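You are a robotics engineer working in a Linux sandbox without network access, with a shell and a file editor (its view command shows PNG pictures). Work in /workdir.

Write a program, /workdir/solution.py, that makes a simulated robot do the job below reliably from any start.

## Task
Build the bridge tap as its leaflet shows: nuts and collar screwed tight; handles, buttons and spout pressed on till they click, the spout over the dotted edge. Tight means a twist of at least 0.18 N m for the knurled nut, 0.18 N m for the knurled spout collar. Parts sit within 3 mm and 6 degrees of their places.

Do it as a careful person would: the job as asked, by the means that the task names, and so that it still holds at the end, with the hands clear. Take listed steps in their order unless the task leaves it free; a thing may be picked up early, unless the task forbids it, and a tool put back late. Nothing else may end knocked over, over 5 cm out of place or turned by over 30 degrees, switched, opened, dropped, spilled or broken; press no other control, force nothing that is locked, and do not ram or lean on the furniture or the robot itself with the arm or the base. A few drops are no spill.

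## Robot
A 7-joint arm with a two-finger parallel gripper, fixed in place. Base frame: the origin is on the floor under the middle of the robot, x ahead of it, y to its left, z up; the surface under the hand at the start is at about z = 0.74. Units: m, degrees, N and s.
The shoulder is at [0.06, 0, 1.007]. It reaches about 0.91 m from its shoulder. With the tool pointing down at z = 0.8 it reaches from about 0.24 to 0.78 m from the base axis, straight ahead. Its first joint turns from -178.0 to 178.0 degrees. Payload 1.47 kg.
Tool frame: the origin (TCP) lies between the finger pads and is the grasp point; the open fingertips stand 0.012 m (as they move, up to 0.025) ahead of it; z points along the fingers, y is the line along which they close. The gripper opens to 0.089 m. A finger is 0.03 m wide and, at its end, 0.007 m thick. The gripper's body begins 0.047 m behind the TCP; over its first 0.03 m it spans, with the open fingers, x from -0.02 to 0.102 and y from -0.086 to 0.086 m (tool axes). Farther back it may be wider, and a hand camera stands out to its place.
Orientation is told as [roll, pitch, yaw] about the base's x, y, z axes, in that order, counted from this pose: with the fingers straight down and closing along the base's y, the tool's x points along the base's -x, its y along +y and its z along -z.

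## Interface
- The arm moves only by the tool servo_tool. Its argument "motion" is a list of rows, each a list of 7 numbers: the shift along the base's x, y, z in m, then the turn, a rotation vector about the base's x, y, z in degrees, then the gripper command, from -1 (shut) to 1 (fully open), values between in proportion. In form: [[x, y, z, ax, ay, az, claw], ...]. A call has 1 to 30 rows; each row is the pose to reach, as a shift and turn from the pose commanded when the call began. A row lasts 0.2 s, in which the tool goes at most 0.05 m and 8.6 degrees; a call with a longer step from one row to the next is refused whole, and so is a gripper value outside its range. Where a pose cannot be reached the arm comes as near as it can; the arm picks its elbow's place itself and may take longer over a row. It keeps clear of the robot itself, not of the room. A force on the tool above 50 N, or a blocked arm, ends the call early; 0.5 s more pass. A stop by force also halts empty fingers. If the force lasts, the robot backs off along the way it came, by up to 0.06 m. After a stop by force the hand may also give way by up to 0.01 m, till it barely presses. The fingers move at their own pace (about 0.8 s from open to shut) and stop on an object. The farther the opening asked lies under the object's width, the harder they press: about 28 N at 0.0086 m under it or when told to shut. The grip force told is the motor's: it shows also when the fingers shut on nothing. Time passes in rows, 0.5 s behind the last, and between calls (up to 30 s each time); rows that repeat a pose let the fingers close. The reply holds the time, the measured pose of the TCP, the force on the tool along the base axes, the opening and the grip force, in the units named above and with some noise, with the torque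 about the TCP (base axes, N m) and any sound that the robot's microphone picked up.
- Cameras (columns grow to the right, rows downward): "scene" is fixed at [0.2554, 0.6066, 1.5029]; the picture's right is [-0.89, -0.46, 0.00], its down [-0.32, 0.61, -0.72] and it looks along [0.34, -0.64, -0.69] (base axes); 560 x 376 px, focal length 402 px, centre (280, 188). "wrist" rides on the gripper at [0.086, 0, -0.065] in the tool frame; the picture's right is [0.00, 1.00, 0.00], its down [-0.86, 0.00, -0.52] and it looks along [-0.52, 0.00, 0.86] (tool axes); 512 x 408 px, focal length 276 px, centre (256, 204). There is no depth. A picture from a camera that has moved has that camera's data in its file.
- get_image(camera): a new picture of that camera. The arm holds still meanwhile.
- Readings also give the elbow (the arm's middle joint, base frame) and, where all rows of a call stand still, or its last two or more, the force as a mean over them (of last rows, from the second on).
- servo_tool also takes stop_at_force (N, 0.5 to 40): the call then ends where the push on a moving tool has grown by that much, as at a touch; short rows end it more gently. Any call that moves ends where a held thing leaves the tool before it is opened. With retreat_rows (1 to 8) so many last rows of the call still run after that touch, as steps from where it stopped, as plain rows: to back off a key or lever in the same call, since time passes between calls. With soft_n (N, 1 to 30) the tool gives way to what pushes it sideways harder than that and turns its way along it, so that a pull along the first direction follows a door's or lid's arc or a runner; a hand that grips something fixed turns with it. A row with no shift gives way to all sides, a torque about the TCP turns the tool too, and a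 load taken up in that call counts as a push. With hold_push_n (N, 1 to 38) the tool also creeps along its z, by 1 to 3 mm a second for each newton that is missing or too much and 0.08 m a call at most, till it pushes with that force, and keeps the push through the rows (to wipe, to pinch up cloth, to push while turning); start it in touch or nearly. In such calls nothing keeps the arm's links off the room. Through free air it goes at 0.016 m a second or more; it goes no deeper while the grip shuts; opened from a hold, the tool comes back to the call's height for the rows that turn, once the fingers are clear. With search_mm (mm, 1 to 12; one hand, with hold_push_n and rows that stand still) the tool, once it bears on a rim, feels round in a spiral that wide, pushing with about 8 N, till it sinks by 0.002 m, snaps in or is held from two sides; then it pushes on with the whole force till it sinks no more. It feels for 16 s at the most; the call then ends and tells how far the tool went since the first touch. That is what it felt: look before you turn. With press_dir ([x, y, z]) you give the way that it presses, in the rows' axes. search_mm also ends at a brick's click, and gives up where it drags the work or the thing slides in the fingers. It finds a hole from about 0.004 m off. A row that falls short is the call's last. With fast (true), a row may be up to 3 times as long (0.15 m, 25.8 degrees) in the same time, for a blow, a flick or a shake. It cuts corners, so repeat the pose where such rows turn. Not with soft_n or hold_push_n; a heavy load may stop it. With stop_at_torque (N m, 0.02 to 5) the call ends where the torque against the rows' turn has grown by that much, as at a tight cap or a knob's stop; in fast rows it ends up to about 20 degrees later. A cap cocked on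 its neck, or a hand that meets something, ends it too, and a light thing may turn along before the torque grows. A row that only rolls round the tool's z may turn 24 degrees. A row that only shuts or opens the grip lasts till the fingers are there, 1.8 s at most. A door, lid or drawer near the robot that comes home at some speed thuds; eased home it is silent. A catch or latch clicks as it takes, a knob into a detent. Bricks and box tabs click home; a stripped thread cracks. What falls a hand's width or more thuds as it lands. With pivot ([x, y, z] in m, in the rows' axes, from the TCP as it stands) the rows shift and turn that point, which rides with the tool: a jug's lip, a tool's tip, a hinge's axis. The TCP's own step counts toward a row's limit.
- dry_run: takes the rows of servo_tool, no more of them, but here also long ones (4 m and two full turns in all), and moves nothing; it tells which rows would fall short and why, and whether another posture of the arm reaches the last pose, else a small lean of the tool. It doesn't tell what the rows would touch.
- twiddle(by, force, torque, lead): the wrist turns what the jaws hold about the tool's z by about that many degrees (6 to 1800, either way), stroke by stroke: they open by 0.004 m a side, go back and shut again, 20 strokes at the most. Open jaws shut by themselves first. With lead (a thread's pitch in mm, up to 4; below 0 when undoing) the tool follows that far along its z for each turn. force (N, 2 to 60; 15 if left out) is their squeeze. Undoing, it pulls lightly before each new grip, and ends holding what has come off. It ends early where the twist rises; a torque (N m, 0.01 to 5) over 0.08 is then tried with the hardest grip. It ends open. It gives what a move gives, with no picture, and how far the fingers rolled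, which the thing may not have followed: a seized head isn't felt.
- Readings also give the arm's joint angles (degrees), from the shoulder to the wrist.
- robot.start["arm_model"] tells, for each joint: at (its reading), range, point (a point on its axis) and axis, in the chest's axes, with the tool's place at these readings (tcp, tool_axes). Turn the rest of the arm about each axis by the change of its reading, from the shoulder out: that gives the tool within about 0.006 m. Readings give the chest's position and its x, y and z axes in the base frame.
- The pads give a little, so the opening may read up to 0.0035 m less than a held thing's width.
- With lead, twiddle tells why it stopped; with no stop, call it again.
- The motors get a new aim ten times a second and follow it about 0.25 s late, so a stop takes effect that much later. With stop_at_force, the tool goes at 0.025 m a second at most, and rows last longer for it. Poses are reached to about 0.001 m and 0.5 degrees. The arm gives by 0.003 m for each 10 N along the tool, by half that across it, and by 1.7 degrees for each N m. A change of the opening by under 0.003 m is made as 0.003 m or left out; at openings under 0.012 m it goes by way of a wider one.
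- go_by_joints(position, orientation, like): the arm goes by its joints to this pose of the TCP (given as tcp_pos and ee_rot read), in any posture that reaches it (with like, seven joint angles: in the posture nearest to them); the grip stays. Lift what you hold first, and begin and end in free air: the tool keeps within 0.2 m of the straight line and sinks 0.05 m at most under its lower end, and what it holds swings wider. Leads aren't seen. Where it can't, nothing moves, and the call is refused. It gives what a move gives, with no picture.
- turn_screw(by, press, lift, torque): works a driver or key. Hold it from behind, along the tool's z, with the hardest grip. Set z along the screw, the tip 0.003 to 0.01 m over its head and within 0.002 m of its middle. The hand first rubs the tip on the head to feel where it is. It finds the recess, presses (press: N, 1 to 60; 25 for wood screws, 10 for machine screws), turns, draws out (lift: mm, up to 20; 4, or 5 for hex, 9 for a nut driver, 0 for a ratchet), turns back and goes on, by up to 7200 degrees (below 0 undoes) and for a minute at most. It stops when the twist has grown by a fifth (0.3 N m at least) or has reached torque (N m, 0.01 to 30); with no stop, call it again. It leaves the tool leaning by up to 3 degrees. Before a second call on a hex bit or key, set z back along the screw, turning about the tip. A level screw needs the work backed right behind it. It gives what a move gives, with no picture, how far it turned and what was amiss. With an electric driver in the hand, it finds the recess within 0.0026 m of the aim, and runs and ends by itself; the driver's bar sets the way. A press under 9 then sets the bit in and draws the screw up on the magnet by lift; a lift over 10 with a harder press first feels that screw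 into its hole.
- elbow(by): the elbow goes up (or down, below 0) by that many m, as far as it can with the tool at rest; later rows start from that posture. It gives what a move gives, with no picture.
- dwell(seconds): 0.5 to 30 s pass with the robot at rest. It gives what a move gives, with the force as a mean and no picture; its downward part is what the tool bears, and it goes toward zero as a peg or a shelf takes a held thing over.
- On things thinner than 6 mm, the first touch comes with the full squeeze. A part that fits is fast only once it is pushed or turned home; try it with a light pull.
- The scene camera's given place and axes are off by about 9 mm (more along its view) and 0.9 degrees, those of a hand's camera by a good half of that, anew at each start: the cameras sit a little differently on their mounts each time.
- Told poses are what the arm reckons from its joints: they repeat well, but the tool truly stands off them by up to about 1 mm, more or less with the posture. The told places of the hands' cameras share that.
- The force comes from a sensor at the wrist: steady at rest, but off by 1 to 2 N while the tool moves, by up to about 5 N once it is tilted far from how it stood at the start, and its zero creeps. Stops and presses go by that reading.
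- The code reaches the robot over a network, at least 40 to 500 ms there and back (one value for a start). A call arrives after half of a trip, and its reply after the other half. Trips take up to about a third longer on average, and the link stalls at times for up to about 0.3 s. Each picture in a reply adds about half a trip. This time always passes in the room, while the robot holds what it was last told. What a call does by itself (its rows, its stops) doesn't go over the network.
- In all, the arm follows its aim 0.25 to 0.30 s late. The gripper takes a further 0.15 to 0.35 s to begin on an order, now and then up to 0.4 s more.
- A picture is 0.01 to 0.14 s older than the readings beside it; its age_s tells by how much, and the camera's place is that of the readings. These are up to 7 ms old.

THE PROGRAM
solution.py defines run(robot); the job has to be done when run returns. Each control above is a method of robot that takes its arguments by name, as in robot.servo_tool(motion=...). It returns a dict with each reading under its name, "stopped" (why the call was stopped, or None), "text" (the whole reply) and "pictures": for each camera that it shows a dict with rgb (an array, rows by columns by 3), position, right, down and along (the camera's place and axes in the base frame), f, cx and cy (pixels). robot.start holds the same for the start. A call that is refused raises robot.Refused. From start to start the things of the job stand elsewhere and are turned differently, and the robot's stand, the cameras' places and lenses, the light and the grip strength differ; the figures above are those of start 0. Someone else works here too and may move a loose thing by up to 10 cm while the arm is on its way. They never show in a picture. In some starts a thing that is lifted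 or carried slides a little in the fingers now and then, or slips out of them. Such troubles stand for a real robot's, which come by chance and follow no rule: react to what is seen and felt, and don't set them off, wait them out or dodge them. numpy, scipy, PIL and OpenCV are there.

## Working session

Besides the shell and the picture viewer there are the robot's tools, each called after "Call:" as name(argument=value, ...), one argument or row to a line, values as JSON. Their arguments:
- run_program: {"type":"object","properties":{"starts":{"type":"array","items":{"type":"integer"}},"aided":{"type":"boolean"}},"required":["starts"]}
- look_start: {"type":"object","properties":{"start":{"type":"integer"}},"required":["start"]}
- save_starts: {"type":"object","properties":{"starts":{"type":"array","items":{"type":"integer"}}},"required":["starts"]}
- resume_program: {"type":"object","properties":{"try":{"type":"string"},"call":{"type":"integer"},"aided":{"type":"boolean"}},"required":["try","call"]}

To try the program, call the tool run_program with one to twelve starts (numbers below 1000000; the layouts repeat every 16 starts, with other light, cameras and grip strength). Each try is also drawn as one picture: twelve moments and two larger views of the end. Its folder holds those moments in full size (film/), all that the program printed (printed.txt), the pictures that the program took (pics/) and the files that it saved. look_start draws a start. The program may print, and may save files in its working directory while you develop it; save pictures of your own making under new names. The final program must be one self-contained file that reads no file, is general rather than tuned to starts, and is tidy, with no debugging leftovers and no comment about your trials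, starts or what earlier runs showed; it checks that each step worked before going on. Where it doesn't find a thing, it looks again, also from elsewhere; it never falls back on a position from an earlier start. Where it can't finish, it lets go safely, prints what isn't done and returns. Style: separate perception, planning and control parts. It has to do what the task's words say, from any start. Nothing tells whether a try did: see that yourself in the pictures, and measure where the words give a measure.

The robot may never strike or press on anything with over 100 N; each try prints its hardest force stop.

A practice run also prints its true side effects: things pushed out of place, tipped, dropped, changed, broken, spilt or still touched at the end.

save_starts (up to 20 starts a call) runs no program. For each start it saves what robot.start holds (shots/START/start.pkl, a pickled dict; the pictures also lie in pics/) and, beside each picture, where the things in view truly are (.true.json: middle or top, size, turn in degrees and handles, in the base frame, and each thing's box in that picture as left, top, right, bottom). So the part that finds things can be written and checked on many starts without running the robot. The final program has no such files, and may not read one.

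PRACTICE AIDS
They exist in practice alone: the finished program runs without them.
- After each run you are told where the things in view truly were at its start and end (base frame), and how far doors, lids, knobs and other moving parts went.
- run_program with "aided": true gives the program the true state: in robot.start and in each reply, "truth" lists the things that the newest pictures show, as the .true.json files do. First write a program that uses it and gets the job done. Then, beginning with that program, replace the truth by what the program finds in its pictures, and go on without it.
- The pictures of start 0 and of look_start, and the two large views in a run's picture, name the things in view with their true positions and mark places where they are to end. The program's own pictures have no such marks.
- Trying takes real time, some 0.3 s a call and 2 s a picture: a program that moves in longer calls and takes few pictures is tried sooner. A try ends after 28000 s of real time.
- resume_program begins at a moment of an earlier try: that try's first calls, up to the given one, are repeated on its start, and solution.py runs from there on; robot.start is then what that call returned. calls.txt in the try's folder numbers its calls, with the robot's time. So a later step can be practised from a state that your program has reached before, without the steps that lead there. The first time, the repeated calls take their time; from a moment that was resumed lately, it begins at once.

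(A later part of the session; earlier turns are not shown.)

```bash
cd /workdir; ls; wc -l src/*.py; cat solution.py; free -m
```

```text
dev
mont.py
pics
runs
shots
solution.py
src
start0
v
    42 src/00_head.py
   171 src/10_geometry.py
   139 src/20_shapes.py
   147 src/22_kit.py
    49 src/25_hand.py
   210 src/30_view.py
    87 src/34_body.py
   181 src/36_search.py
   197 src/38_scene.py
    98 src/50_kinematics.py
   122 src/55_paths.py
   230 src/58_grasps.py
   244 src/70_control.py
   254 src/80_observer.py
   381 src/90_job.py
  2552 total
VERBOSE=('press','drag')
INJECT=True
exec(compile(open('/workdir/dev/harness.py').read(),'/workdir/dev/harness.py','exec'))
               total        used        free      shared  buff/cache   available
Mem:            3984         920        2639          13         661        3064
Swap:              0           0           0
```

```bash
cd /workdir; cat src/00_head.py src/10_geometry.py src/20_shapes.py src/22_kit.py src/25_hand.py
```

```text
"""Builds the bridge tap from its kit of loose parts.

The file has six parts:
  geometry    poses and rotations
  models      the shapes of the kit and of the hand
  perception  finds things by laying their outlines and colours over the wrist camera's pictures
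  planning    kinematics, clearance, viewpoints, grasps and paths
  control     free moves, guarded moves, gripping, pressing and screwing
  job         the leaflet's steps, each of them checked

Lengths are in metres and angles in degrees, except where a table says millimetres.
"""
from collections import Counter
from contextlib import suppress
from copy import copy
from dataclasses import dataclass, field, replace
from functools import cached_property, lru_cache
from itertools import islice, product

import cv2
import numpy as np
from scipy import ndimage
from scipy.optimize import least_squares
from scipy.sparse.csgraph import dijkstra
from scipy.spatial import ConvexHull
from scipy.spatial.transform import Rotation

MM = 0.001
X, Y, Z = np.eye(3)


class Setback(Exception):
    """A step did not work, and may be tried again after a fresh look."""


class Bump(Setback):
    """The arm has met something that it didn't know of."""


class Unfinished(Exception):
    """The job cannot be carried on."""


# ======================================================================================
# Geometry. A pose is a 4 x 4 matrix; every function here also takes stacks of them.
# ======================================================================================

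def norm(vectors):
    return np.linalg.norm(vectors, axis=-1)


def unit(vectors):
    vectors = np.asarray(vectors, float)
    return vectors / np.maximum(norm(vectors), 1e-12)[..., None]


def angle_between(a, b):
    return np.degrees(np.arccos(np.clip((unit(a) * unit(b)).sum(-1), -1, 1)))


def wrapped(angle, period=360):
    return (angle + period / 2) % period - period / 2


def grid(*ranges):
    """All combinations of the given values, one flat array for each range."""
    return [values.ravel() for values in np.meshgrid(*ranges, indexing="ij")]


def shift(x=0.0, y=0.0, z=0.0):
    x, y, z = np.broadcast_arrays(x, y, z)
    poses = np.tile(np.eye(4), x.shape + (1, 1))
    poses[..., :3, 3] = np.stack([x, y, z], -1)
    return poses


def shift_by(vectors):
    return shift(*np.moveaxis(np.asarray(vectors, float), -1, 0))


def turn_by(rotation_vectors):
    vectors = np.asarray(rotation_vectors, float)
    poses = np.tile(np.eye(4), vectors.shape[:-1] + (1, 1))
    matrices = Rotation.from_rotvec(vectors.reshape(-1, 3), degrees=True).as_matrix()
    poses[..., :3, :3] = matrices.reshape(vectors.shape[:-1] + (3, 3))
    return poses


def turn(axis, angle):
    return turn_by(np.asarray(angle, float)[..., None] * axis)


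def turn_onto(a, b):
    """The shortest turn that takes direction a to direction b."""
    return turn_by(unit(np.cross(a, b) + 1e-9 * X) * angle_between(a, b)[..., None])


def position(poses):
    return poses[..., :3, 3]


def axis_of(poses):
    return poses[..., :3, 2]


def tilt_of(poses):
    return angle_between(axis_of(poses), Z)


def lean_of(tools):
    return angle_between(axis_of(tools), -Z)


def yaw_of(poses):
    return np.degrees(np.arctan2(poses[..., 1, 0], poses[..., 0, 0]))


def placed_at(poses, points):
    """The same orientations at other positions."""
    return shift_by(points - position(poses)) @ poses


def inverse(poses):
    return np.linalg.inv(poses)


def apply(poses, points):
    return points @ np.swapaxes(poses[..., :3, :3], -1, -2) + poses[..., None, :3, 3]


def nudged(poses, steps):
    """Poses shifted by steps[:3] and turned about their own origins by steps[3:], in base axes."""
    steps = np.asarray(steps, float)
    return placed_at(turn_by(steps[..., 3:]) @ poses, position(poses) + steps[..., :3])


def step_between(start, end):
    """The steps for which nudged(start, steps) is end."""
    turns = end[..., :3, :3] @ np.swapaxes(start[..., :3, :3], -1, -2)
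    vectors = Rotation.from_matrix(turns.reshape(-1, 3, 3)).as_rotvec(degrees=True)
    return np.concatenate([position(end) - position(start), vectors.reshape(turns.shape[:-1])], -1)


def sphere_directions(count):
    """Unit vectors spread evenly over the sphere."""
    z = 1 - (2 * np.arange(count) + 1) / count
    around = np.arange(count) * np.pi * (3 - np.sqrt(5))
    return np.stack([np.sqrt(1 - z * z) * np.cos(around), np.sqrt(1 - z * z) * np.sin(around), z], -1)


@dataclass
class Solid:
    """A box or a cylinder about its z, used to keep clear of things and to test lines of sight."""
    pose: np.ndarray
    half: np.ndarray
    is_round: bool = False

    def moved(self, pose):
        return Solid(pose @ self.pose, self.half, self.is_round)

    def distance(self, points):
        """Signed distance of the points from the surface."""
        x, y, z = np.moveaxis(np.abs((points - position(self.pose)) @ self.pose[:3, :3]), -1, 0)
        if self.is_round:
            excess = [np.hypot(x, y) - self.half[0], z - self.half[2]]
        else:
            excess = [x - self.half[0], y - self.half[1], z - self.half[2]]
        outside = np.sqrt(sum(np.maximum(e, 0) ** 2 for e in excess))
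        return outside + np.minimum(np.maximum.reduce(excess), 0)

    def skin(self, spacing):
        """Points on the surface, no farther apart than spacing."""
        x, y, z = [np.linspace(-h, h, int(np.ceil(2 * h / spacing)) + 1) for h in self.half]
        if self.is_round:
            around, z = grid(np.linspace(0, 2 * np.pi, max(12, 3 * len(x)), endpoint=False), z)
            points = np.stack([self.half[0] * np.cos(around), self.half[0] * np.sin(around), z], -1)
        else:
            points = np.stack(grid(x, y, z), -1)
            points = points[(np.abs(points) > self.half - 1e-6).any(1)]
        return apply(self.pose, points)

    def corners(self):
        """Points whose convex hull is the solid, or nearly so."""
        rim = turn(Z, np.arange(0, 360, 30))[:, :2, 0] if self.is_round else product((-1, 1), repeat=2)
        return apply(self.pose, np.array([(x, y, z) for x, y in rim for z in (-1, 1)]) * self.half)


def box(xs, ys, zs):
    """A box from its bounds in millimetres."""
    bounds = np.sort(np.array([xs, ys, zs], float)) * MM
    return Solid(shift_by(bounds.mean(1)), np.diff(bounds)[:, 0] / 2)


def cylinder(radius, zs, x=0, y=0):
    """An upright cylinder from its measures in millimetres."""
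    return Solid(shift(x * MM, y * MM, np.mean(zs) * MM), np.array([radius, radius, np.ptp(zs) / 2]) * MM, True)


def moved(solids, pose):
    return [solid.moved(pose) for solid in solids]


def distance_to(solids, points, horizon=0.05):
    """Signed distance of each point from the nearest solid, up to the horizon."""
    distances = np.full(points.shape[:-1], horizon)
    flat = points.reshape(-1, 3)
    low, high = flat.min(0) - horizon, flat.max(0) + horizon
    for solid in solids:
        extent = np.abs(solid.pose[:3, :3]) @ solid.half
        if (position(solid.pose) + extent > low).all() and (position(solid.pose) - extent < high).all():
            distances = np.minimum(distances, solid.distance(points))
    return distances


# ======================================================================================
# Models
# ======================================================================================

# Surface finishes. HIDDEN shows nothing of use; chrome counts as MIRRORED_WOOD where it mirrors the ground.
HIDDEN, CHROME, MIRRORED_WOOD, BRASS, RED, BLUE, WHITE, BLACK = range(8)


@dataclass
class Outline:
    """What a shape shows toward one direction: points along its edges, and points on its faces."""
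    points: np.ndarray
    tangents: np.ndarray
    length: np.ndarray
    face_points: np.ndarray
    finishes: np.ndarray
    reflections: np.ndarray
    area: np.ndarray


@dataclass
class Shape:
    """A surface as closely spaced points. Points on a crease carry its tangent."""
    points: np.ndarray
    normals: np.ndarray
    creases: np.ndarray
    finishes: np.ndarray
    spacing: float

    DIRECTIONS = sphere_directions(260)

    def __add__(self, other):
        return Shape(*(np.concatenate([getattr(self, name), getattr(other, name)])
                       for name in ("points", "normals", "creases", "finishes")), max(self.spacing, other.spacing))

    def moved(self, pose):
        rotation = pose[:3, :3].T
        return Shape(apply(pose, self.points), self.normals @ rotation, self.creases @ rotation,
                     self.finishes, self.spacing)

    def seamless(self, height):
        """The shape without the creases at that height, in millimetres, where it only joins another."""
        return replace(self, creases=self.creases * (np.abs(self.points[:, 2:] - height * MM) > 1e-6))

    def outline(self, eye, edge_count=None, face_count=40):
        """The creases, limbs and faces that are visible from the eye's position."""
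        sights = unit(eye - self.points)
        flat = (self.points - eye) @ turn_onto(Z, eye - self.middle)[:3, :3]
        flat[:, :2] *= norm(eye - self.middle) / np.maximum(-flat[:, 2:], 0.03)
        cells = self._cells(flat, 1.5 * self.spacing)
        nearest = np.full(cells.max() + 1, -np.inf)
        np.maximum.at(nearest, cells, flat[:, 2])
        is_crease = self.creases.any(1)
        depth = np.maximum(5.5 * self.spacing, 0.06 * np.ptp(self.points[:, 2]) * ~is_crease)      # long limbs graze
        visible = flat[:, 2] > nearest[cells] - depth
        facing = (self.normals * sights).sum(1)
        is_edge = np.where(is_crease, facing > -0.05, np.abs(facing) < 0.06)
        edges = np.flatnonzero(visible & is_edge & (self.finishes != HIDDEN))
        edges = edges[np.argsort(np.where(is_crease, 0, np.abs(facing))[edges], kind="stable")]
        cell_size = 2 * self.spacing
        edges = np.sort(edges[np.unique(self._cells(flat[edges], cell_size), return_index=True)[1]])
        faces = np.flatnonzero(visible & ~is_crease & (facing > 0.2))
        faces = faces[np.unique(cells[faces], return_index=True)[1]]
        length, area = 0.8 * len(edges) * cell_size, len(faces) * (1.5 * self.spacing) ** 2
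        edges, faces = self._thinned(edges, edge_count or len(edges)), self._thinned(faces, face_count)
        tangents = np.where(is_crease[edges, None], self.creases[edges], np.cross(self.normals[edges], sights[edges]))
        reflections = 2 * facing[faces, None] * self.normals[faces] - sights[faces]
        return Outline(self.points[edges], unit(tangents), length,
                       self.points[faces], self.finishes[faces], reflections, area)

    @cached_property
    def outlines(self):
        """The outlines as seen from far away in each of DIRECTIONS, stacked."""
        each = [vars(self.outline(self.middle + 100 * direction, 72)).values() for direction in self.DIRECTIONS]
        return Outline(*map(np.array, zip(*each)))

    @cached_property
    def middle(self):
        return (self.points.min(0) + self.points.max(0)) / 2

    @cached_property
    def hull(self):
        """The outermost points: those on which the shape can rest."""
        return self.points[np.unique(np.argmax(sphere_directions(48) @ self.points.T, 1))]

    @staticmethod
    def _cells(flat, size):
        index = ((flat[:, :2] - flat[:, :2].min(0)) / size).astype(int)
        return index[:, 0] * (index[:, 1].max() + 1) + index[:, 1]

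    @staticmethod
    def _thinned(indices, count):
        return indices[((np.arange(count) + 0.5) * len(indices) / count).astype(int)]


def lathe(*runs, spacing=0.6):
    """A shape turned about z. Each run is a finish and (radius, height) corners in millimetres.

    The profile goes outward along the underside and inward along the top. Sharp corners become creases.
    """
    rings = []
    for finish, *corners in runs:
        corners = np.array(corners, float)
        ways = unit(np.diff(corners, axis=0))
        normals = np.stack([ways[:, 1], -ways[:, 0]], -1)
        sharp = np.r_[True, (ways[:-1] * ways[1:]).sum(1) < 0.85, True]
        for i, normal in enumerate(normals):
            ends = [normal if sharp[i + k] else unit(normal + normals[i + 2 * k - 1]) for k in (0, 1)]
            count = int(np.ceil(norm(corners[i + 1] - corners[i]) / spacing))
            for share in (np.arange(count) + 0.5) / count:
                rings.append((*(corners[i] + share * (corners[i + 1] - corners[i])),
                              *unit(ends[0] + share * (ends[1] - ends[0])), False, finish))
            rings += [(*corners[i + k], *normal, True, finish) for k in (0, 1) if sharp[i + k] and corners[i + k, 0]]
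    counts = [max(60, int(2 * np.pi * ring[0] / spacing)) for ring in rings]
    radius, height, outward, upward, is_crease, finishes = np.repeat(np.array(rings), counts, axis=0).T[..., None]
    around = np.concatenate([np.arange(count) * 2 * np.pi / count for count in counts])
    radial = np.stack([np.cos(around), np.sin(around), 0 * around], -1)
    return Shape((radius * radial + height * Z) * MM, outward * radial + upward * Z, is_crease * np.cross(Z, radial),
                 finishes[:, 0].astype(int), spacing * MM)


def arch(bend_radius, radius, finish, spacing=0.9):
    """Half a ring of tube that rises from the origin and comes down on the x axis, in millimetres."""
    along, around = grid(np.arange(0, np.pi, spacing / (bend_radius + radius)),
                         np.arange(0, 2 * np.pi, spacing / radius))
    spoke = np.stack([-np.cos(along), 0 * along, np.sin(along)], -1)
    normals = spoke * np.cos(around)[:, None] + Y * np.sin(around)[:, None]
    return Shape((bend_radius * (X + spoke) + radius * normals) * MM, normals, 0 * normals,
                 np.full(len(normals), finish), spacing * MM)


def plate(half_x, half_y, finish, spacing):
    """A level rectangle about the origin, in millimetres."""
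    x, y = grid(np.linspace(-1, 1, int(2 * half_x / spacing) + 1), np.linspace(-1, 1, int(2 * half_y / spacing) + 1))
    creases = np.where((np.abs(x) == 1)[:, None], Y, (np.abs(y) == 1)[:, None] * X)
    return Shape(np.stack([x * half_x, y * half_y, 0 * x], -1) * MM, np.tile(Z, (len(x), 1)), creases,
                 np.full(len(x), finish), spacing * MM)


@dataclass
class Band:
    """Where a part may be gripped: a stretch along its z, in millimetres."""
    radius: float
    low: float
    high: float
    spins: tuple = tuple(range(0, 360, 15))      # the turns about z at which the pads may close along y
    offset: float = 0.0                          # of the pads' touch along x

    @property
    def width(self):
        return 2 * self.radius * MM


@dataclass(eq=False)
class Kind:
    """A kind of loose part. Its frame has the origin at its foot and z along its axis, as it is mounted."""
    name: str
    shape: Shape
    solids: list
    bands: list                  # the first is the one by which it is mounted
    period: int = 0              # the turn about its axis after which it looks the same; 0 if it is round
    two_faced: bool = False      # looks the same either way up, but for a small chamfer at its foot

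    @cached_property
    def height(self):
        return self.shape.points[:, 2].max()

    @property
    def flip(self):
        """The pose, in its own frame, in which it fills the same space upside down."""
        return shift(z=self.height) @ turn(X, 180)

    @cached_property
    def skin(self):
        """A few hundred points that outline it."""
        return np.concatenate([self.shape.hull, self.shape.points[::len(self.shape.points) // 240]])


def cartridge(name, colour):
    shape = lathe((colour, (0, 0.3), (11.9, 0.3), (11.9, 21.8), (6.6, 21.8)),
                  (BRASS, (6.6, 21.8), (6.6, 29.7), (3.9, 29.7), (3.9, 53.5), (0, 53.5)))
    return Kind(name, shape, [cylinder(12, (0, 22)), cylinder(6.5, (22, 54))], [Band(4, 31, 54), Band(12, 0, 22)])


def button(name, colour):
    shape = lathe((WHITE, (0, 0), (6, 0), (6, 5)),
                  (colour, (6, 5), (10.5, 5), (10.5, 12.5), (7.5, 14.4), (4, 15.6), (0, 16)))
    return Kind(name, shape, [cylinder(10.5, (0, 16))], [Band(10.5, 5, 12.5)])


def cross_handle():
    shape = lathe((CHROME, (4.5, 0), (11.1, 0), (11.1, 27.9), (6.6, 27.9)), (HIDDEN, (6.6, 27.9), (6.3, 22), (0, 22)),
                  (HIDDEN, (0, 18), (4.5, 18), (4.5, 0)))
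    arm = lathe((CHROME, (4, 10.5), (3.4, 21.3), (5.5, 21.3), (5.5, 23.6), (4.7, 25.2),
                 (3.2, 26.3), (1.6, 26.8), (0, 27)))
    solids = [cylinder(11, (0, 28))]
    for angle in (0, 90, 180, 270):
        pose = turn(Z, angle) @ shift(z=18 * MM) @ turn(Y, 90)
        shape += arm.moved(pose)
        solids.append(cylinder(5.5, (10, 27)).moved(pose))
    square, diagonal = (0, 90, 180, 270), (45, 135, 225, 315)
    return Kind("cross handle", shape, solids,
                [Band(11.1, 22, 28), Band(27, 16, 20, square), Band(21.1, 16, 20, diagonal, 14.5)], period=90)


def spigot(top):
    """The spout's lower end, with its two O-rings and its bead, up to that height."""
    return lathe((BRASS, (0, 0), (7.6, 0), (8, 1), (8, 6.8)), (BLACK, (8.2, 6.8), (8.2, 9)),
                 (BRASS, (8, 9), (8, 13.8)), (BLACK, (8.2, 13.8), (8.2, 16)), (BRASS, (8, 16), (8, 42)),
                 (CHROME, (8, 42), (11.8, 42), (11.8, 47), (10, 51), (10, top)), spacing=0.9).seamless(top)


def swan_neck():
    """The spout; its outlet lies along x."""
    outlet = lathe((CHROME, (0, 122.5), (11.5, 122.5), (11.5, 138), (9.8, 138), (9.8, 151)), spacing=0.9).seamless(151)
    shape = spigot(151) + arch(55, 9.8, CHROME).moved(shift(z=151 * MM)) + outlet.moved(shift(110 * MM))
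    bends = [cylinder(10, (-12, 12)).moved(shift(55 * MM, 0, 152 * MM) @ turn(Y, angle) @ shift(-55 * MM))
             for angle in range(10, 180, 20)]
    return Kind("spout", shape, [cylinder(11, (0, 152)), cylinder(11, (122, 152), x=110)] + bends,
                [Band(10, 55, 165)], period=360)


SEAT = Kind("valve seat", lathe((WHITE, (4.4, 0), (11, 0), (12, 1), (12, 10), (4.4, 10)),
                                (HIDDEN, (4.4, 10), (4.4, 0))),
            [cylinder(12, (0, 10))], [Band(12, 0, 10)], two_faced=True)
BUSH = Kind("spout bush",
            lathe((BLACK, (8.8, 0), (10.1, 0), (11, 0.9), (11, 12), (8.8, 12), (8.2, 11.4), (8.2, 0.6), (8.8, 0))),
            [cylinder(11, (0, 12))], [Band(11, 0, 12)], two_faced=True)
NUT = Kind("knurled nut", lathe((BRASS, (15.3, 0), (18.2, 0), (18.2, 13), (7.2, 13)),
                                (HIDDEN, (7.2, 13), (7.2, 10), (15.3, 10), (15.3, 0))),
           [cylinder(18.5, (0, 13))], [Band(18.3, 0, 13)])
SHROUD = Kind("valve shroud",
              lathe((CHROME, (20, 0), (22, 0), (22, 13), (21.7, 16.5), (20.5, 20), (18.2, 23),
                     (15, 25.2), (11, 26.5), (7.3, 27)),
                    (HIDDEN, (7.3, 27), (7.3, 25), (13, 24), (18, 20), (20, 13), (20, 0))),
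              [cylinder(22, (0, 27))], [Band(22, 0, 15)])
COLLAR = Kind("spout collar", lathe((CHROME, (14.5, 0), (17.8, 0), (17.8, 20.9), (9.8, 20.9), (8.7, 19.4)),
                                    (HIDDEN, (8.7, 19.4), (8.7, 14), (14.5, 14), (14.5, 0))),
              [cylinder(18, (0, 21))], [Band(17.8, 0, 21)])
RED_CARTRIDGE, BLUE_CARTRIDGE = cartridge("red cartridge", RED), cartridge("blue cartridge", BLUE)
RED_BUTTON, BLUE_BUTTON = button("red button", RED), button("blue button", BLUE)
HANDLE, SPOUT = cross_handle(), swan_neck()
SPOUT_SWEEP = [cylinder(16, (0, 120)), cylinder(132, (105, 260))]      # holds it however it sits in its socket
SPIGOT = replace(SPOUT, shape=spigot(60))      # what the camera sees best of the held spout
ARCH_TOP = shift(0.055, 0, 0.217) @ turn(Z, 90)      # in the spout's frame, with x across the tube
SMALL_KINDS = [SEAT, RED_CARTRIDGE, BLUE_CARTRIDGE, NUT, SHROUD, HANDLE, RED_BUTTON, BLUE_BUTTON, BUSH, COLLAR]

# The tap body's frame: the origin is on the board under its middle, the dotted edge lies toward -x
# and the red dot toward +y.
NOMINAL_BOARD_HEIGHT = 0.752
RED_SIDE, MIDDLE, BLUE_SIDE = 90, 0, -90
DOTS = {RED: np.array([-42, RED_SIDE, 50]) * MM, BLUE: np.array([-42, BLUE_SIDE, 50]) * MM}
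BODY_SOLIDS = ([box((-54, 54), (-129, 129), (0, 49.5)), box((-10, 10), (-90, 90), (66, 92)),
                cylinder(17.5, (66, 109.5)), cylinder(13, (109, 122))]
               + [cylinder(radius, zs, y=y) for y in (RED_SIDE, BLUE_SIDE)
                  for radius, zs in ((21.5, (50, 99.5)), (14.5, (99, 111)))])


def body_edges():
    """Points and tangents along the body's plainest edges: socket rims and shoulders, dots and slab."""
    circles = [(0, MIDDLE, 123.1, 13.6), (0, MIDDLE, 123.1, 11.15), (0, MIDDLE, 110, 18.1)]
    for y in (RED_SIDE, BLUE_SIDE):
        circles += [(0, y, 112.1, 15.2), (0, y, 112.1, 13.05), (0, y, 100, 22.15), (-42, y, 50, 8.05)]
    radial = turn(Z, np.arange(0, 360, 9))[:, :3, 0]
    slab = plate(54.2, 129.6, HIDDEN, 6).moved(shift(z=50 * MM))
    rim = slab.creases.any(1)
    rings = [(np.array(middle) + radius * radial) * MM for *middle, radius in circles]
    return (np.concatenate(rings + [slab.points[rim]]),
            np.concatenate([np.cross(Z, radial)] * len(circles) + [slab.creases[rim]]))


BODY_EDGES = body_edges()


# The board's frame lies like the body's. The spout's stand is part of the board.
BOARD_THICKNESS = 0.012
BOARD_TOP = plate(125, 370, HIDDEN, 12)
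STAND_SOLIDS = [box((68, 108), (-230, -190), (0, 35)), box((73, 103), (-335, -305), (0, 125))]
SPOUT_ON_STAND = shift(0.088, -0.21, 0.003) @ turn(Z, -90)

# The leaflet's frame is on the table under the middle of its lower edge, with x toward its back.
LEAFLET_SHEET = plate(148.5, 210, WHITE, 8)
LEAFLET_LEAN = shift(z=0.005) @ turn(Y, -60.3) @ shift(0.1485)
LEAFLET_SOLIDS = [box((-152, 150), (-216, 216), (-12, 1)).moved(LEAFLET_LEAN),
                  box((70, 198), (-216, 216), (0, 120)), box((120, 180), (-216, 216), (0, 215))]

DOWN = turn(Y, 180)          # the tool's orientation at roll, pitch and yaw zero
CAMERA_PLACE = np.array([0.086, 0, -0.065])      # roughly, in the tool frame
FULL_OPENING = 0.0889


def tip_reach(opening):
    """How far the fingertips stand ahead of the TCP; the fingers swing on a 55 mm linkage."""
    return np.sqrt(0.055 ** 2 - (opening / 2 - 0.009) ** 2) - 0.0299


def finger_solids(opening):
    """Fingers and their linkage in the tool frame."""
    y, tip = opening / 2 / MM, tip_reach(opening) / MM
    solids = []
    for side in (1, -1):
        for half_width, ys, zs in ((15, (y, y + 6.5), (tip - 17, tip)),
                                   (15, (y, y + 12), (tip - 40, tip - 17)),
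                                   (18, (y + 3, y + 20), (tip - 56, tip - 38)),
                                   (18, (y + 5, y + 34), (tip - 68, tip - 50)),
                                   (18, (12, y + 42), (-75, tip - 64))):
            solids.append(box((-half_width, half_width), side * np.array(ys), zs))
    return solids


PALM_SOLIDS = [box((-22, 22), (-50, 50), (-85, -47)), box((-37, 37), (-52, 52), (-160, -85)),
               box((-62, -22), (-20, 20), (-125, -68)), box((58, 110), (-23, 23), (-112, -47)),
               box((37, 85), (-22, 22), (-132, -108)), cylinder(46, (-250, -160))]


@lru_cache(maxsize=None)
def _hand_points(opening_mm):
    fingers = [solid.skin(0.008 if i % 5 < 2 else 0.018)
               for i, solid in enumerate(finger_solids(opening_mm * MM))]
    return np.concatenate(fingers + [solid.skin(0.02) for solid in PALM_SOLIDS])


def hand_points(opening):
    """Points on the skin of the hand in the tool frame."""
    return _hand_points(round(opening / MM))


def fingertip_edges(opening):
    """Points and tangents along the fingertips' outline as the wrist camera sees it, in the tool frame."""
    ends = np.array([[(15, 2.2, -1.6), (15, 5.2, -1.6)], [(15, 7.45, -3), (15, 7.45, -14)],
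                     [(11, 0, -1.45), (-11, 0, -1.45)], [(-15, 0.4, -5), (-15, 0.4, -20)]]) * MM
    ends = ends + [0, opening / 2, tip_reach(opening)]
    ends = np.concatenate([ends, ends * [1, -1, 1]])
    return (np.linspace(ends[:, 0], ends[:, 1], 6).reshape(-1, 3), np.tile(unit(ends[:, 1] - ends[:, 0]), (6, 1)))
```

```bash
cd /workdir; cat src/30_view.py src/34_body.py
```

```text
# ======================================================================================
# Perception
# ======================================================================================

def recent_property(method):
    """A property that is kept for the last few objects only, since it takes much memory."""
    return property(lru_cache(maxsize=10)(method))


class Camera:
    """The wrist camera's mounting error: its true pose is the told one times `correction`."""

    def __init__(self):
        self.correction = np.eye(4)


class View:
    """A wrist picture with the tool pose and opening at which it was taken."""

    def __init__(self, picture, camera, tool, opening):
        self.rgb = np.asarray(picture["rgb"], np.uint8)
        self.told = shift_by(picture["position"])
        self.told[:3, :3] = Rotation.from_matrix(
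            np.transpose([picture["right"], picture["down"], picture["along"]])).as_matrix()
        self.focal = picture["f"]
        self.centre = np.array([picture["cx"], picture["cy"]]) - 0.5
        self.camera, self.tool, self.opening = camera, tool, opening
        self.blanked = moved(finger_solids(opening), tool)

    def without(self, solids):
        """The same picture with the solids blanked out, as the fingers are."""
        view = copy(self)
        view.blanked = self.blanked + solids
        return view

    @property
    def pose(self):
        return self.told @ self.camera.correction

    def pixels(self, local):
        """Pixel positions of points given in the camera's frame."""
        return self.centre + self.focal * local[..., :2] / np.maximum(local[..., 2:], 0.01)

    def project(self, points):
        pose = self.pose
        return self.pixels((points - position(pose)) @ pose[:3, :3])

    def on_level(self, pixels, height):
        """Where the rays through the pixels meet a level plane."""
        pose = self.pose
        rays = np.concatenate([(pixels - self.centre) / self.focal, np.ones_like(pixels[..., :1])], -1) @ pose[:3, :3].T
        return position(pose) + rays * ((height - pose[2, 3]) / np.minimum(rays[..., 2:], -0.05))

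    def shows(self, points, solids=()):
        """Which points are in the picture, and hidden neither by the fingers nor by the solids."""
        pixels = self.project(points)
        shown = ((pixels > 3) & (pixels < np.array(self.rgb.shape[1::-1]) - 4)).all(-1)
        offsets = position(self.pose) - points
        rays = points[..., None, :] + offsets[..., None, :] * np.linspace(0.16, 0.97, 50)[:, None] ** 2
        fingers = moved(finger_solids(self.opening), self.tool)
        return shown & (distance_to(fingers + list(solids), rays, 0.005).min(-1) > 0.001)

    @recent_property
    def smooth(self):
        return blurred(self.rgb.astype(np.float32) / 255, 0.7)

    @recent_property
    def free(self):
        """1 where the picture is not blanked out, else 0."""
        return self.uncovered(self.blanked)

    def uncovered(self, solids):
        """1 where the picture shows none of the solids, else 0."""
        mask = np.ones(self.rgb.shape[:2], np.uint8)
        for solid in solids:
            corners = self.project(solid.corners())
            cv2.fillConvexPoly(mask, cv2.convexHull(corners.round().astype(np.int32)), 0)
        return cv2.erode(mask, np.ones((7, 7), np.uint8)).astype(np.float32)

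    @recent_property
    def tones(self):
        """Redness and blueness, both counted from the colour of the wood, and brightness; all logarithmic."""
        logs = np.log(blurred(self.smooth, 0.7) + 0.03)
        hues = logs[..., ::2] - logs[..., 1:2]
        wood = np.array([0.14, -0.19])
        for reach in (0.14, 0.07):
            near = hues[::4, ::4][norm(hues[::4, ::4] - wood) < reach]
            wood = np.median(near, 0) if len(near) > 500 else wood
        return hues[..., 0] - wood[0], hues[..., 1] - wood[1], logs.mean(2)

    @recent_property
    def finishes(self):
        """For each finish, how much each pixel speaks for it (up to 1) or against it (down to -1)."""
        redness, blueness, brightness = self.tones
        red, blue = ramp(redness + 0.4 * blueness, 0.12, 0.32), ramp(blueness - redness, 0.45, 0.7)
        brass = ramp(-blueness, 0.13, 0.3) * (1 - red)
        coloured = np.maximum.reduce([red, blue, brass])
        grey = ramp(blueness - redness, 0.07, 0.19) * (1 - coloured)
        white, black = ramp(brightness, -1.2, -0.7), ramp(-brightness, 1.15, 1.55) * (1 - coloured)
        votes = {HIDDEN: 0 * grey, RED: 2 * red - 1, BLUE: 2 * blue - 1, BRASS: 2 * brass - 1,
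                 CHROME: 1.6 * grey - 0.6 - 0.4 * coloured, MIRRORED_WOOD: 0.1 - 0.5 * grey - 0.6 * coloured,
                 WHITE: grey * (0.7 + 1.3 * white) - 1,
                 BLACK: black * (1 + grey) - 1 + 0.4 * grey * (1 - black)}
        return np.stack([votes[finish] * self.free for finish in sorted(votes)]).astype(np.float16)

    @recent_property
    def foreign(self):
        """From 0 where a pixel looks like the ground around it to 1 where it stands out."""
        window = int(0.045 * self.focal / (self.pose[2, 3] - NOMINAL_BOARD_HEIGHT)) * 2 + 1
        levels = np.clip(np.dstack(self.tones) * [200, 200, 70] + [128, 128, 230], 0, 255).astype(np.uint8)
        ground = cv2.medianBlur(levels, window).astype(np.float32)
        redness, blueness, brightness = np.moveaxis((levels - ground) / [200, 200, 70], -1, 0)
        hue = ramp(np.hypot(redness, blueness), 0.06, 0.16)
        return np.maximum(hue, ramp(-brightness, 0.45, 0.9)).astype(np.float32) * self.free

    @recent_property
    def edges(self):
        """Edges as vectors at twice their angle, about 1 long on a clear edge, for each of BLURS."""
        redness, blueness, _ = self.tones
        channels = np.dstack([np.log(self.smooth.mean(2) + 0.1), 0.9 * redness, 0.9 * blueness]).astype(np.float32)
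        dx, dy = (cv2.Sobel(channels, -1, *order, scale=1 / 8) for order in ((1, 0), (0, 1)))
        energy = (dx * dx + dy * dy).sum(2)
        scale = self.free / (0.55 * energy + 0.9 * blurred(energy, 2) + 0.03 ** 2)
        sharp = np.dstack([(dx * dx - dy * dy).sum(2) * scale, 2 * (dx * dy).sum(2) * scale])
        return [blurred(sharp, blur) * np.hypot(1, blur / 1.6) for blur in BLURS]


BLURS = np.array([0.4, 1.2, 2.2, 3.6])      # pixels


def blurred(image, sigma):
    return cv2.GaussianBlur(image, (0, 0), sigma)


def ramp(values, low, high):
    return np.clip((values - low) / (high - low), 0, 1)


def sample(image, pixels):
    """Values of the image at the pixel positions; zero outside it."""
    flat = np.ascontiguousarray(pixels, np.float32).reshape(-1, pixels.shape[-2], 2)
    values = cv2.remap(image, flat, None, cv2.INTER_LINEAR)
    return values.reshape(pixels.shape[:-1] + image.shape[2:])


@dataclass
class EdgeMatch:
    """Model edge points, and for each the nearby line in a picture on which it should lie."""
    view: View
    points: np.ndarray
    targets: np.ndarray
    normals: np.ndarray
    weights: np.ndarray
    anchor: np.ndarray = None      # the model's pose, if that is known and not to be fitted

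    def misses(self, pose):
        pixels = self.view.project(apply(pose if self.anchor is None else self.anchor, self.points))
        return ((pixels - self.targets) * self.normals).sum(1)


def match_edges(view, points, tangents, pose, reach, solids=None):
    """Searches across each edge of a model, up to `reach` pixels, for the strongest step in colour."""
    if solids is not None:
        shown = view.shows(apply(pose, points), solids)
        points, tangents = points[shown], tangents[shown]
    if not len(points):
        return EdgeMatch(view, points, *np.zeros((2, 0, 2)), np.zeros(0))
    pixels = view.project(apply(pose, points))
    along = unit(view.project(apply(pose, points + MM * tangents)) - pixels)
    normals = along[:, ::-1] * [1, -1]
    offsets = np.arange(-reach - 1, reach + 1.1, 0.5)
    lines = pixels[:, None] + normals[:, None] * offsets[:, None]
    profile = sum(sample(view.smooth, lines + side * along[:, None]) for side in (-1.2, 0, 1.2)) / 3
    steps = norm(profile[:, 2:] - profile[:, :-2]) / (profile[:, 1:-1].mean(2) + 0.25)
    before, middle, after = steps[:, :-2], steps[:, 1:-1], steps[:, 2:]
    merit = np.where((middle >= before) & (middle > after), np.sqrt(middle), 0) * np.exp(-(offsets[2:-2] / reach) ** 2)
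    best = np.arange(len(points)), merit.argmax(1)
    bend = np.minimum(before[best] - 2 * middle[best] + after[best], -1e-6)
    found = offsets[2:-2][best[1]] + np.clip(0.25 * (before[best] - after[best]) / bend, -0.25, 0.25)
    weights = (merit[best] > 0) * middle[best] ** 2 / (middle[best] ** 2 + 0.08 ** 2)
    return EdgeMatch(view, points, pixels + normals * found[:, None], normals, weights)


def fit_edges(match_all, pose_of, spreads, reaches):
    """Finds parameters, near zero by their spreads, at which a model's edges lie on those of the pictures.

    pose_of(parameters) gives the model's pose; match_all(pose, reach) gives its EdgeMatch in each picture.
    Returns the parameters and the share of the visible edges that was found in place.
    """
    spreads = np.asarray(spreads, float)
    scaled = np.zeros(len(spreads))
    for reach in reaches:
        matches = match_all(pose_of(scaled * spreads), reach)
        weights = np.concatenate([match.weights for match in matches])

        def misses(values):
            pose = pose_of(values * spreads)
            return np.concatenate([match.misses(pose) for match in matches])

        base = left = misses(scaled)
        slopes = np.stack([(misses(scaled + 0.01 * step) - base) / 0.01 for step in np.eye(len(scaled))], -1)
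        for _ in range(6):
            trust = weights / (1 + (left / (0.3 * reach + 0.1)) ** 2) ** 2
            change = -np.linalg.solve(slopes.T @ (slopes * trust[:, None]) + 2 * np.eye(len(scaled)),
                                      slopes.T @ (trust * base) + 2 * scaled)
            left = base + slopes @ change
        scaled = scaled + change
    return scaled * spreads, np.sum(weights * (np.abs(left) < 0.8)) / max(len(left), 1)


def colour_spots(view, colour):
    """Centres and areas, in pixels, of the red or the blue spots in a picture."""
    red, green, blue = np.moveaxis(view.smooth + 0.04, -1, 0)
    mask = (red > 1.55 * green) & (green < 1.25 * blue) if colour == RED else (blue > 1.4 * red) & (blue > 1.15 * green)
    _, _, stats, centres = cv2.connectedComponentsWithStats(mask.astype(np.uint8))
    areas = stats[1:, cv2.CC_STAT_AREA]
    return centres[1:][areas > 12], areas[areas > 12]


def body_matches(views, pose, reach, solids=()):
    solids = [solid.moved(pose) for solid in BODY_SOLIDS] + list(solids)
    return [match_edges(view, *BODY_EDGES, pose, reach, solids) for view in views]


def fit_body(views, pose, reaches, spreads, solids=()):
    """The body's pose, shifted and turned about z to suit the pictures, and the share of its edges found."""
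    def pose_of(values):
        return nudged(pose, [*values[:3], 0, 0, values[3]])

    values, share = fit_edges(lambda trial, reach: body_matches(views, trial, reach, solids), pose_of, spreads, reaches)
    return pose_of(values), share


def find_body(views, height):
    """Looks for a red and a blue dot the right distance apart with the body's edges around them."""
    spots = {colour: [] for colour in DOTS}
    for colour, view in product(DOTS, views):
        for spot in view.on_level(colour_spots(view, colour)[0], height + DOTS[colour][2]):
            if all(norm(spot - known) > 0.008 for known, _ in spots[colour]):
                spots[colour].append((spot, view))
    best, best_share = None, 0.3
    for (red, red_view), (blue, blue_view) in product(spots[RED], spots[BLUE]):
        span = red - blue
        if abs(norm(span) - norm(DOTS[RED] - DOTS[BLUE])) < 0.022:
            pose = (shift_by((red + blue) / 2) @ turn(Z, np.degrees(np.arctan2(-span[0], span[1])))
                    @ shift_by(-(DOTS[RED] + DOTS[BLUE]) / 2))
            share = np.mean([fit_body([view], pose, (6, 4, 2, 1.5), (0.008, 0.008, 0.008, 3))[1]
                             for view in {red_view, blue_view}])
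            if share > best_share:
                best, best_share = pose, share
    return best


def calibrate(camera, views, body):
    """Fits the camera's mounting together with the body's pose; returns that pose and the share of edges found.

    The dots give a first fit and the body's edges the fine one. Pictures from an upright tool can't
    tell the camera's place along the tool, so the fingertips are used for that.
    """
    spreads = np.array([0.005] * 3 + [0.6] * 3 + [0.01] * 3 + [2])
    along_tool = (inverse(views[0].told) @ views[0].tool)[:3, 2]

    def pose_of(values):
        camera.correction = nudged(np.eye(4), values[:6])
        return nudged(body, [*values[6:9], 0, 0, values[9]])

    spots = [(view, DOTS[colour], colour_spots(view, colour)[0]) for view in views for colour in DOTS
             if view.shows(apply(body, DOTS[colour][None]), moved(BODY_SOLIDS[1:], body))[0]]

    def dot_misses(scaled):
        pose = pose_of(scaled * spreads)
        misses = [found - view.project(apply(pose, dot)) for view, dot, found in spots if len(found)]
        return np.array([miss[norm(miss).argmin()] for miss in misses]).reshape(-1, 2)

    scaled = np.zeros(len(spreads))
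    for reach in (30, 15, 8, 5):
        trust = np.exp(-(norm(dot_misses(scaled))[:, None] / reach) ** 2 / 2) / 2
        scaled = least_squares(lambda trial: np.r_[(trust * dot_misses(trial)).ravel(), trial], scaled).x
    start = scaled * spreads
    start += fit_edges(lambda pose, reach: body_matches(views, pose, reach),
                       lambda values: pose_of(start + values), spreads, (6, 4, 3))[0]

    def finger_matches(reach):
        return [replace(match_edges(view, *fingertip_edges(view.opening), view.tool, reach), anchor=view.tool)
                for view in views]

    def finger_fit(values):
        pose_of(values)
        return sum(np.sum(match.weights * np.exp(-match.misses(None) ** 2 / 2)) for match in finger_matches(2))

    start = max((start + np.r_[offset * along_tool, 0, 0, 0, 0, 0, -offset, 0]
                 for offset in np.arange(-0.02, 0.02, 0.0007)), key=finger_fit)
    values, share = fit_edges(lambda pose, reach: body_matches(views, pose, reach) + finger_matches(reach),
                              lambda values: pose_of(start + values), spreads, (3, 2, 1.5, 1.5))
    return pose_of(start + values), share
```

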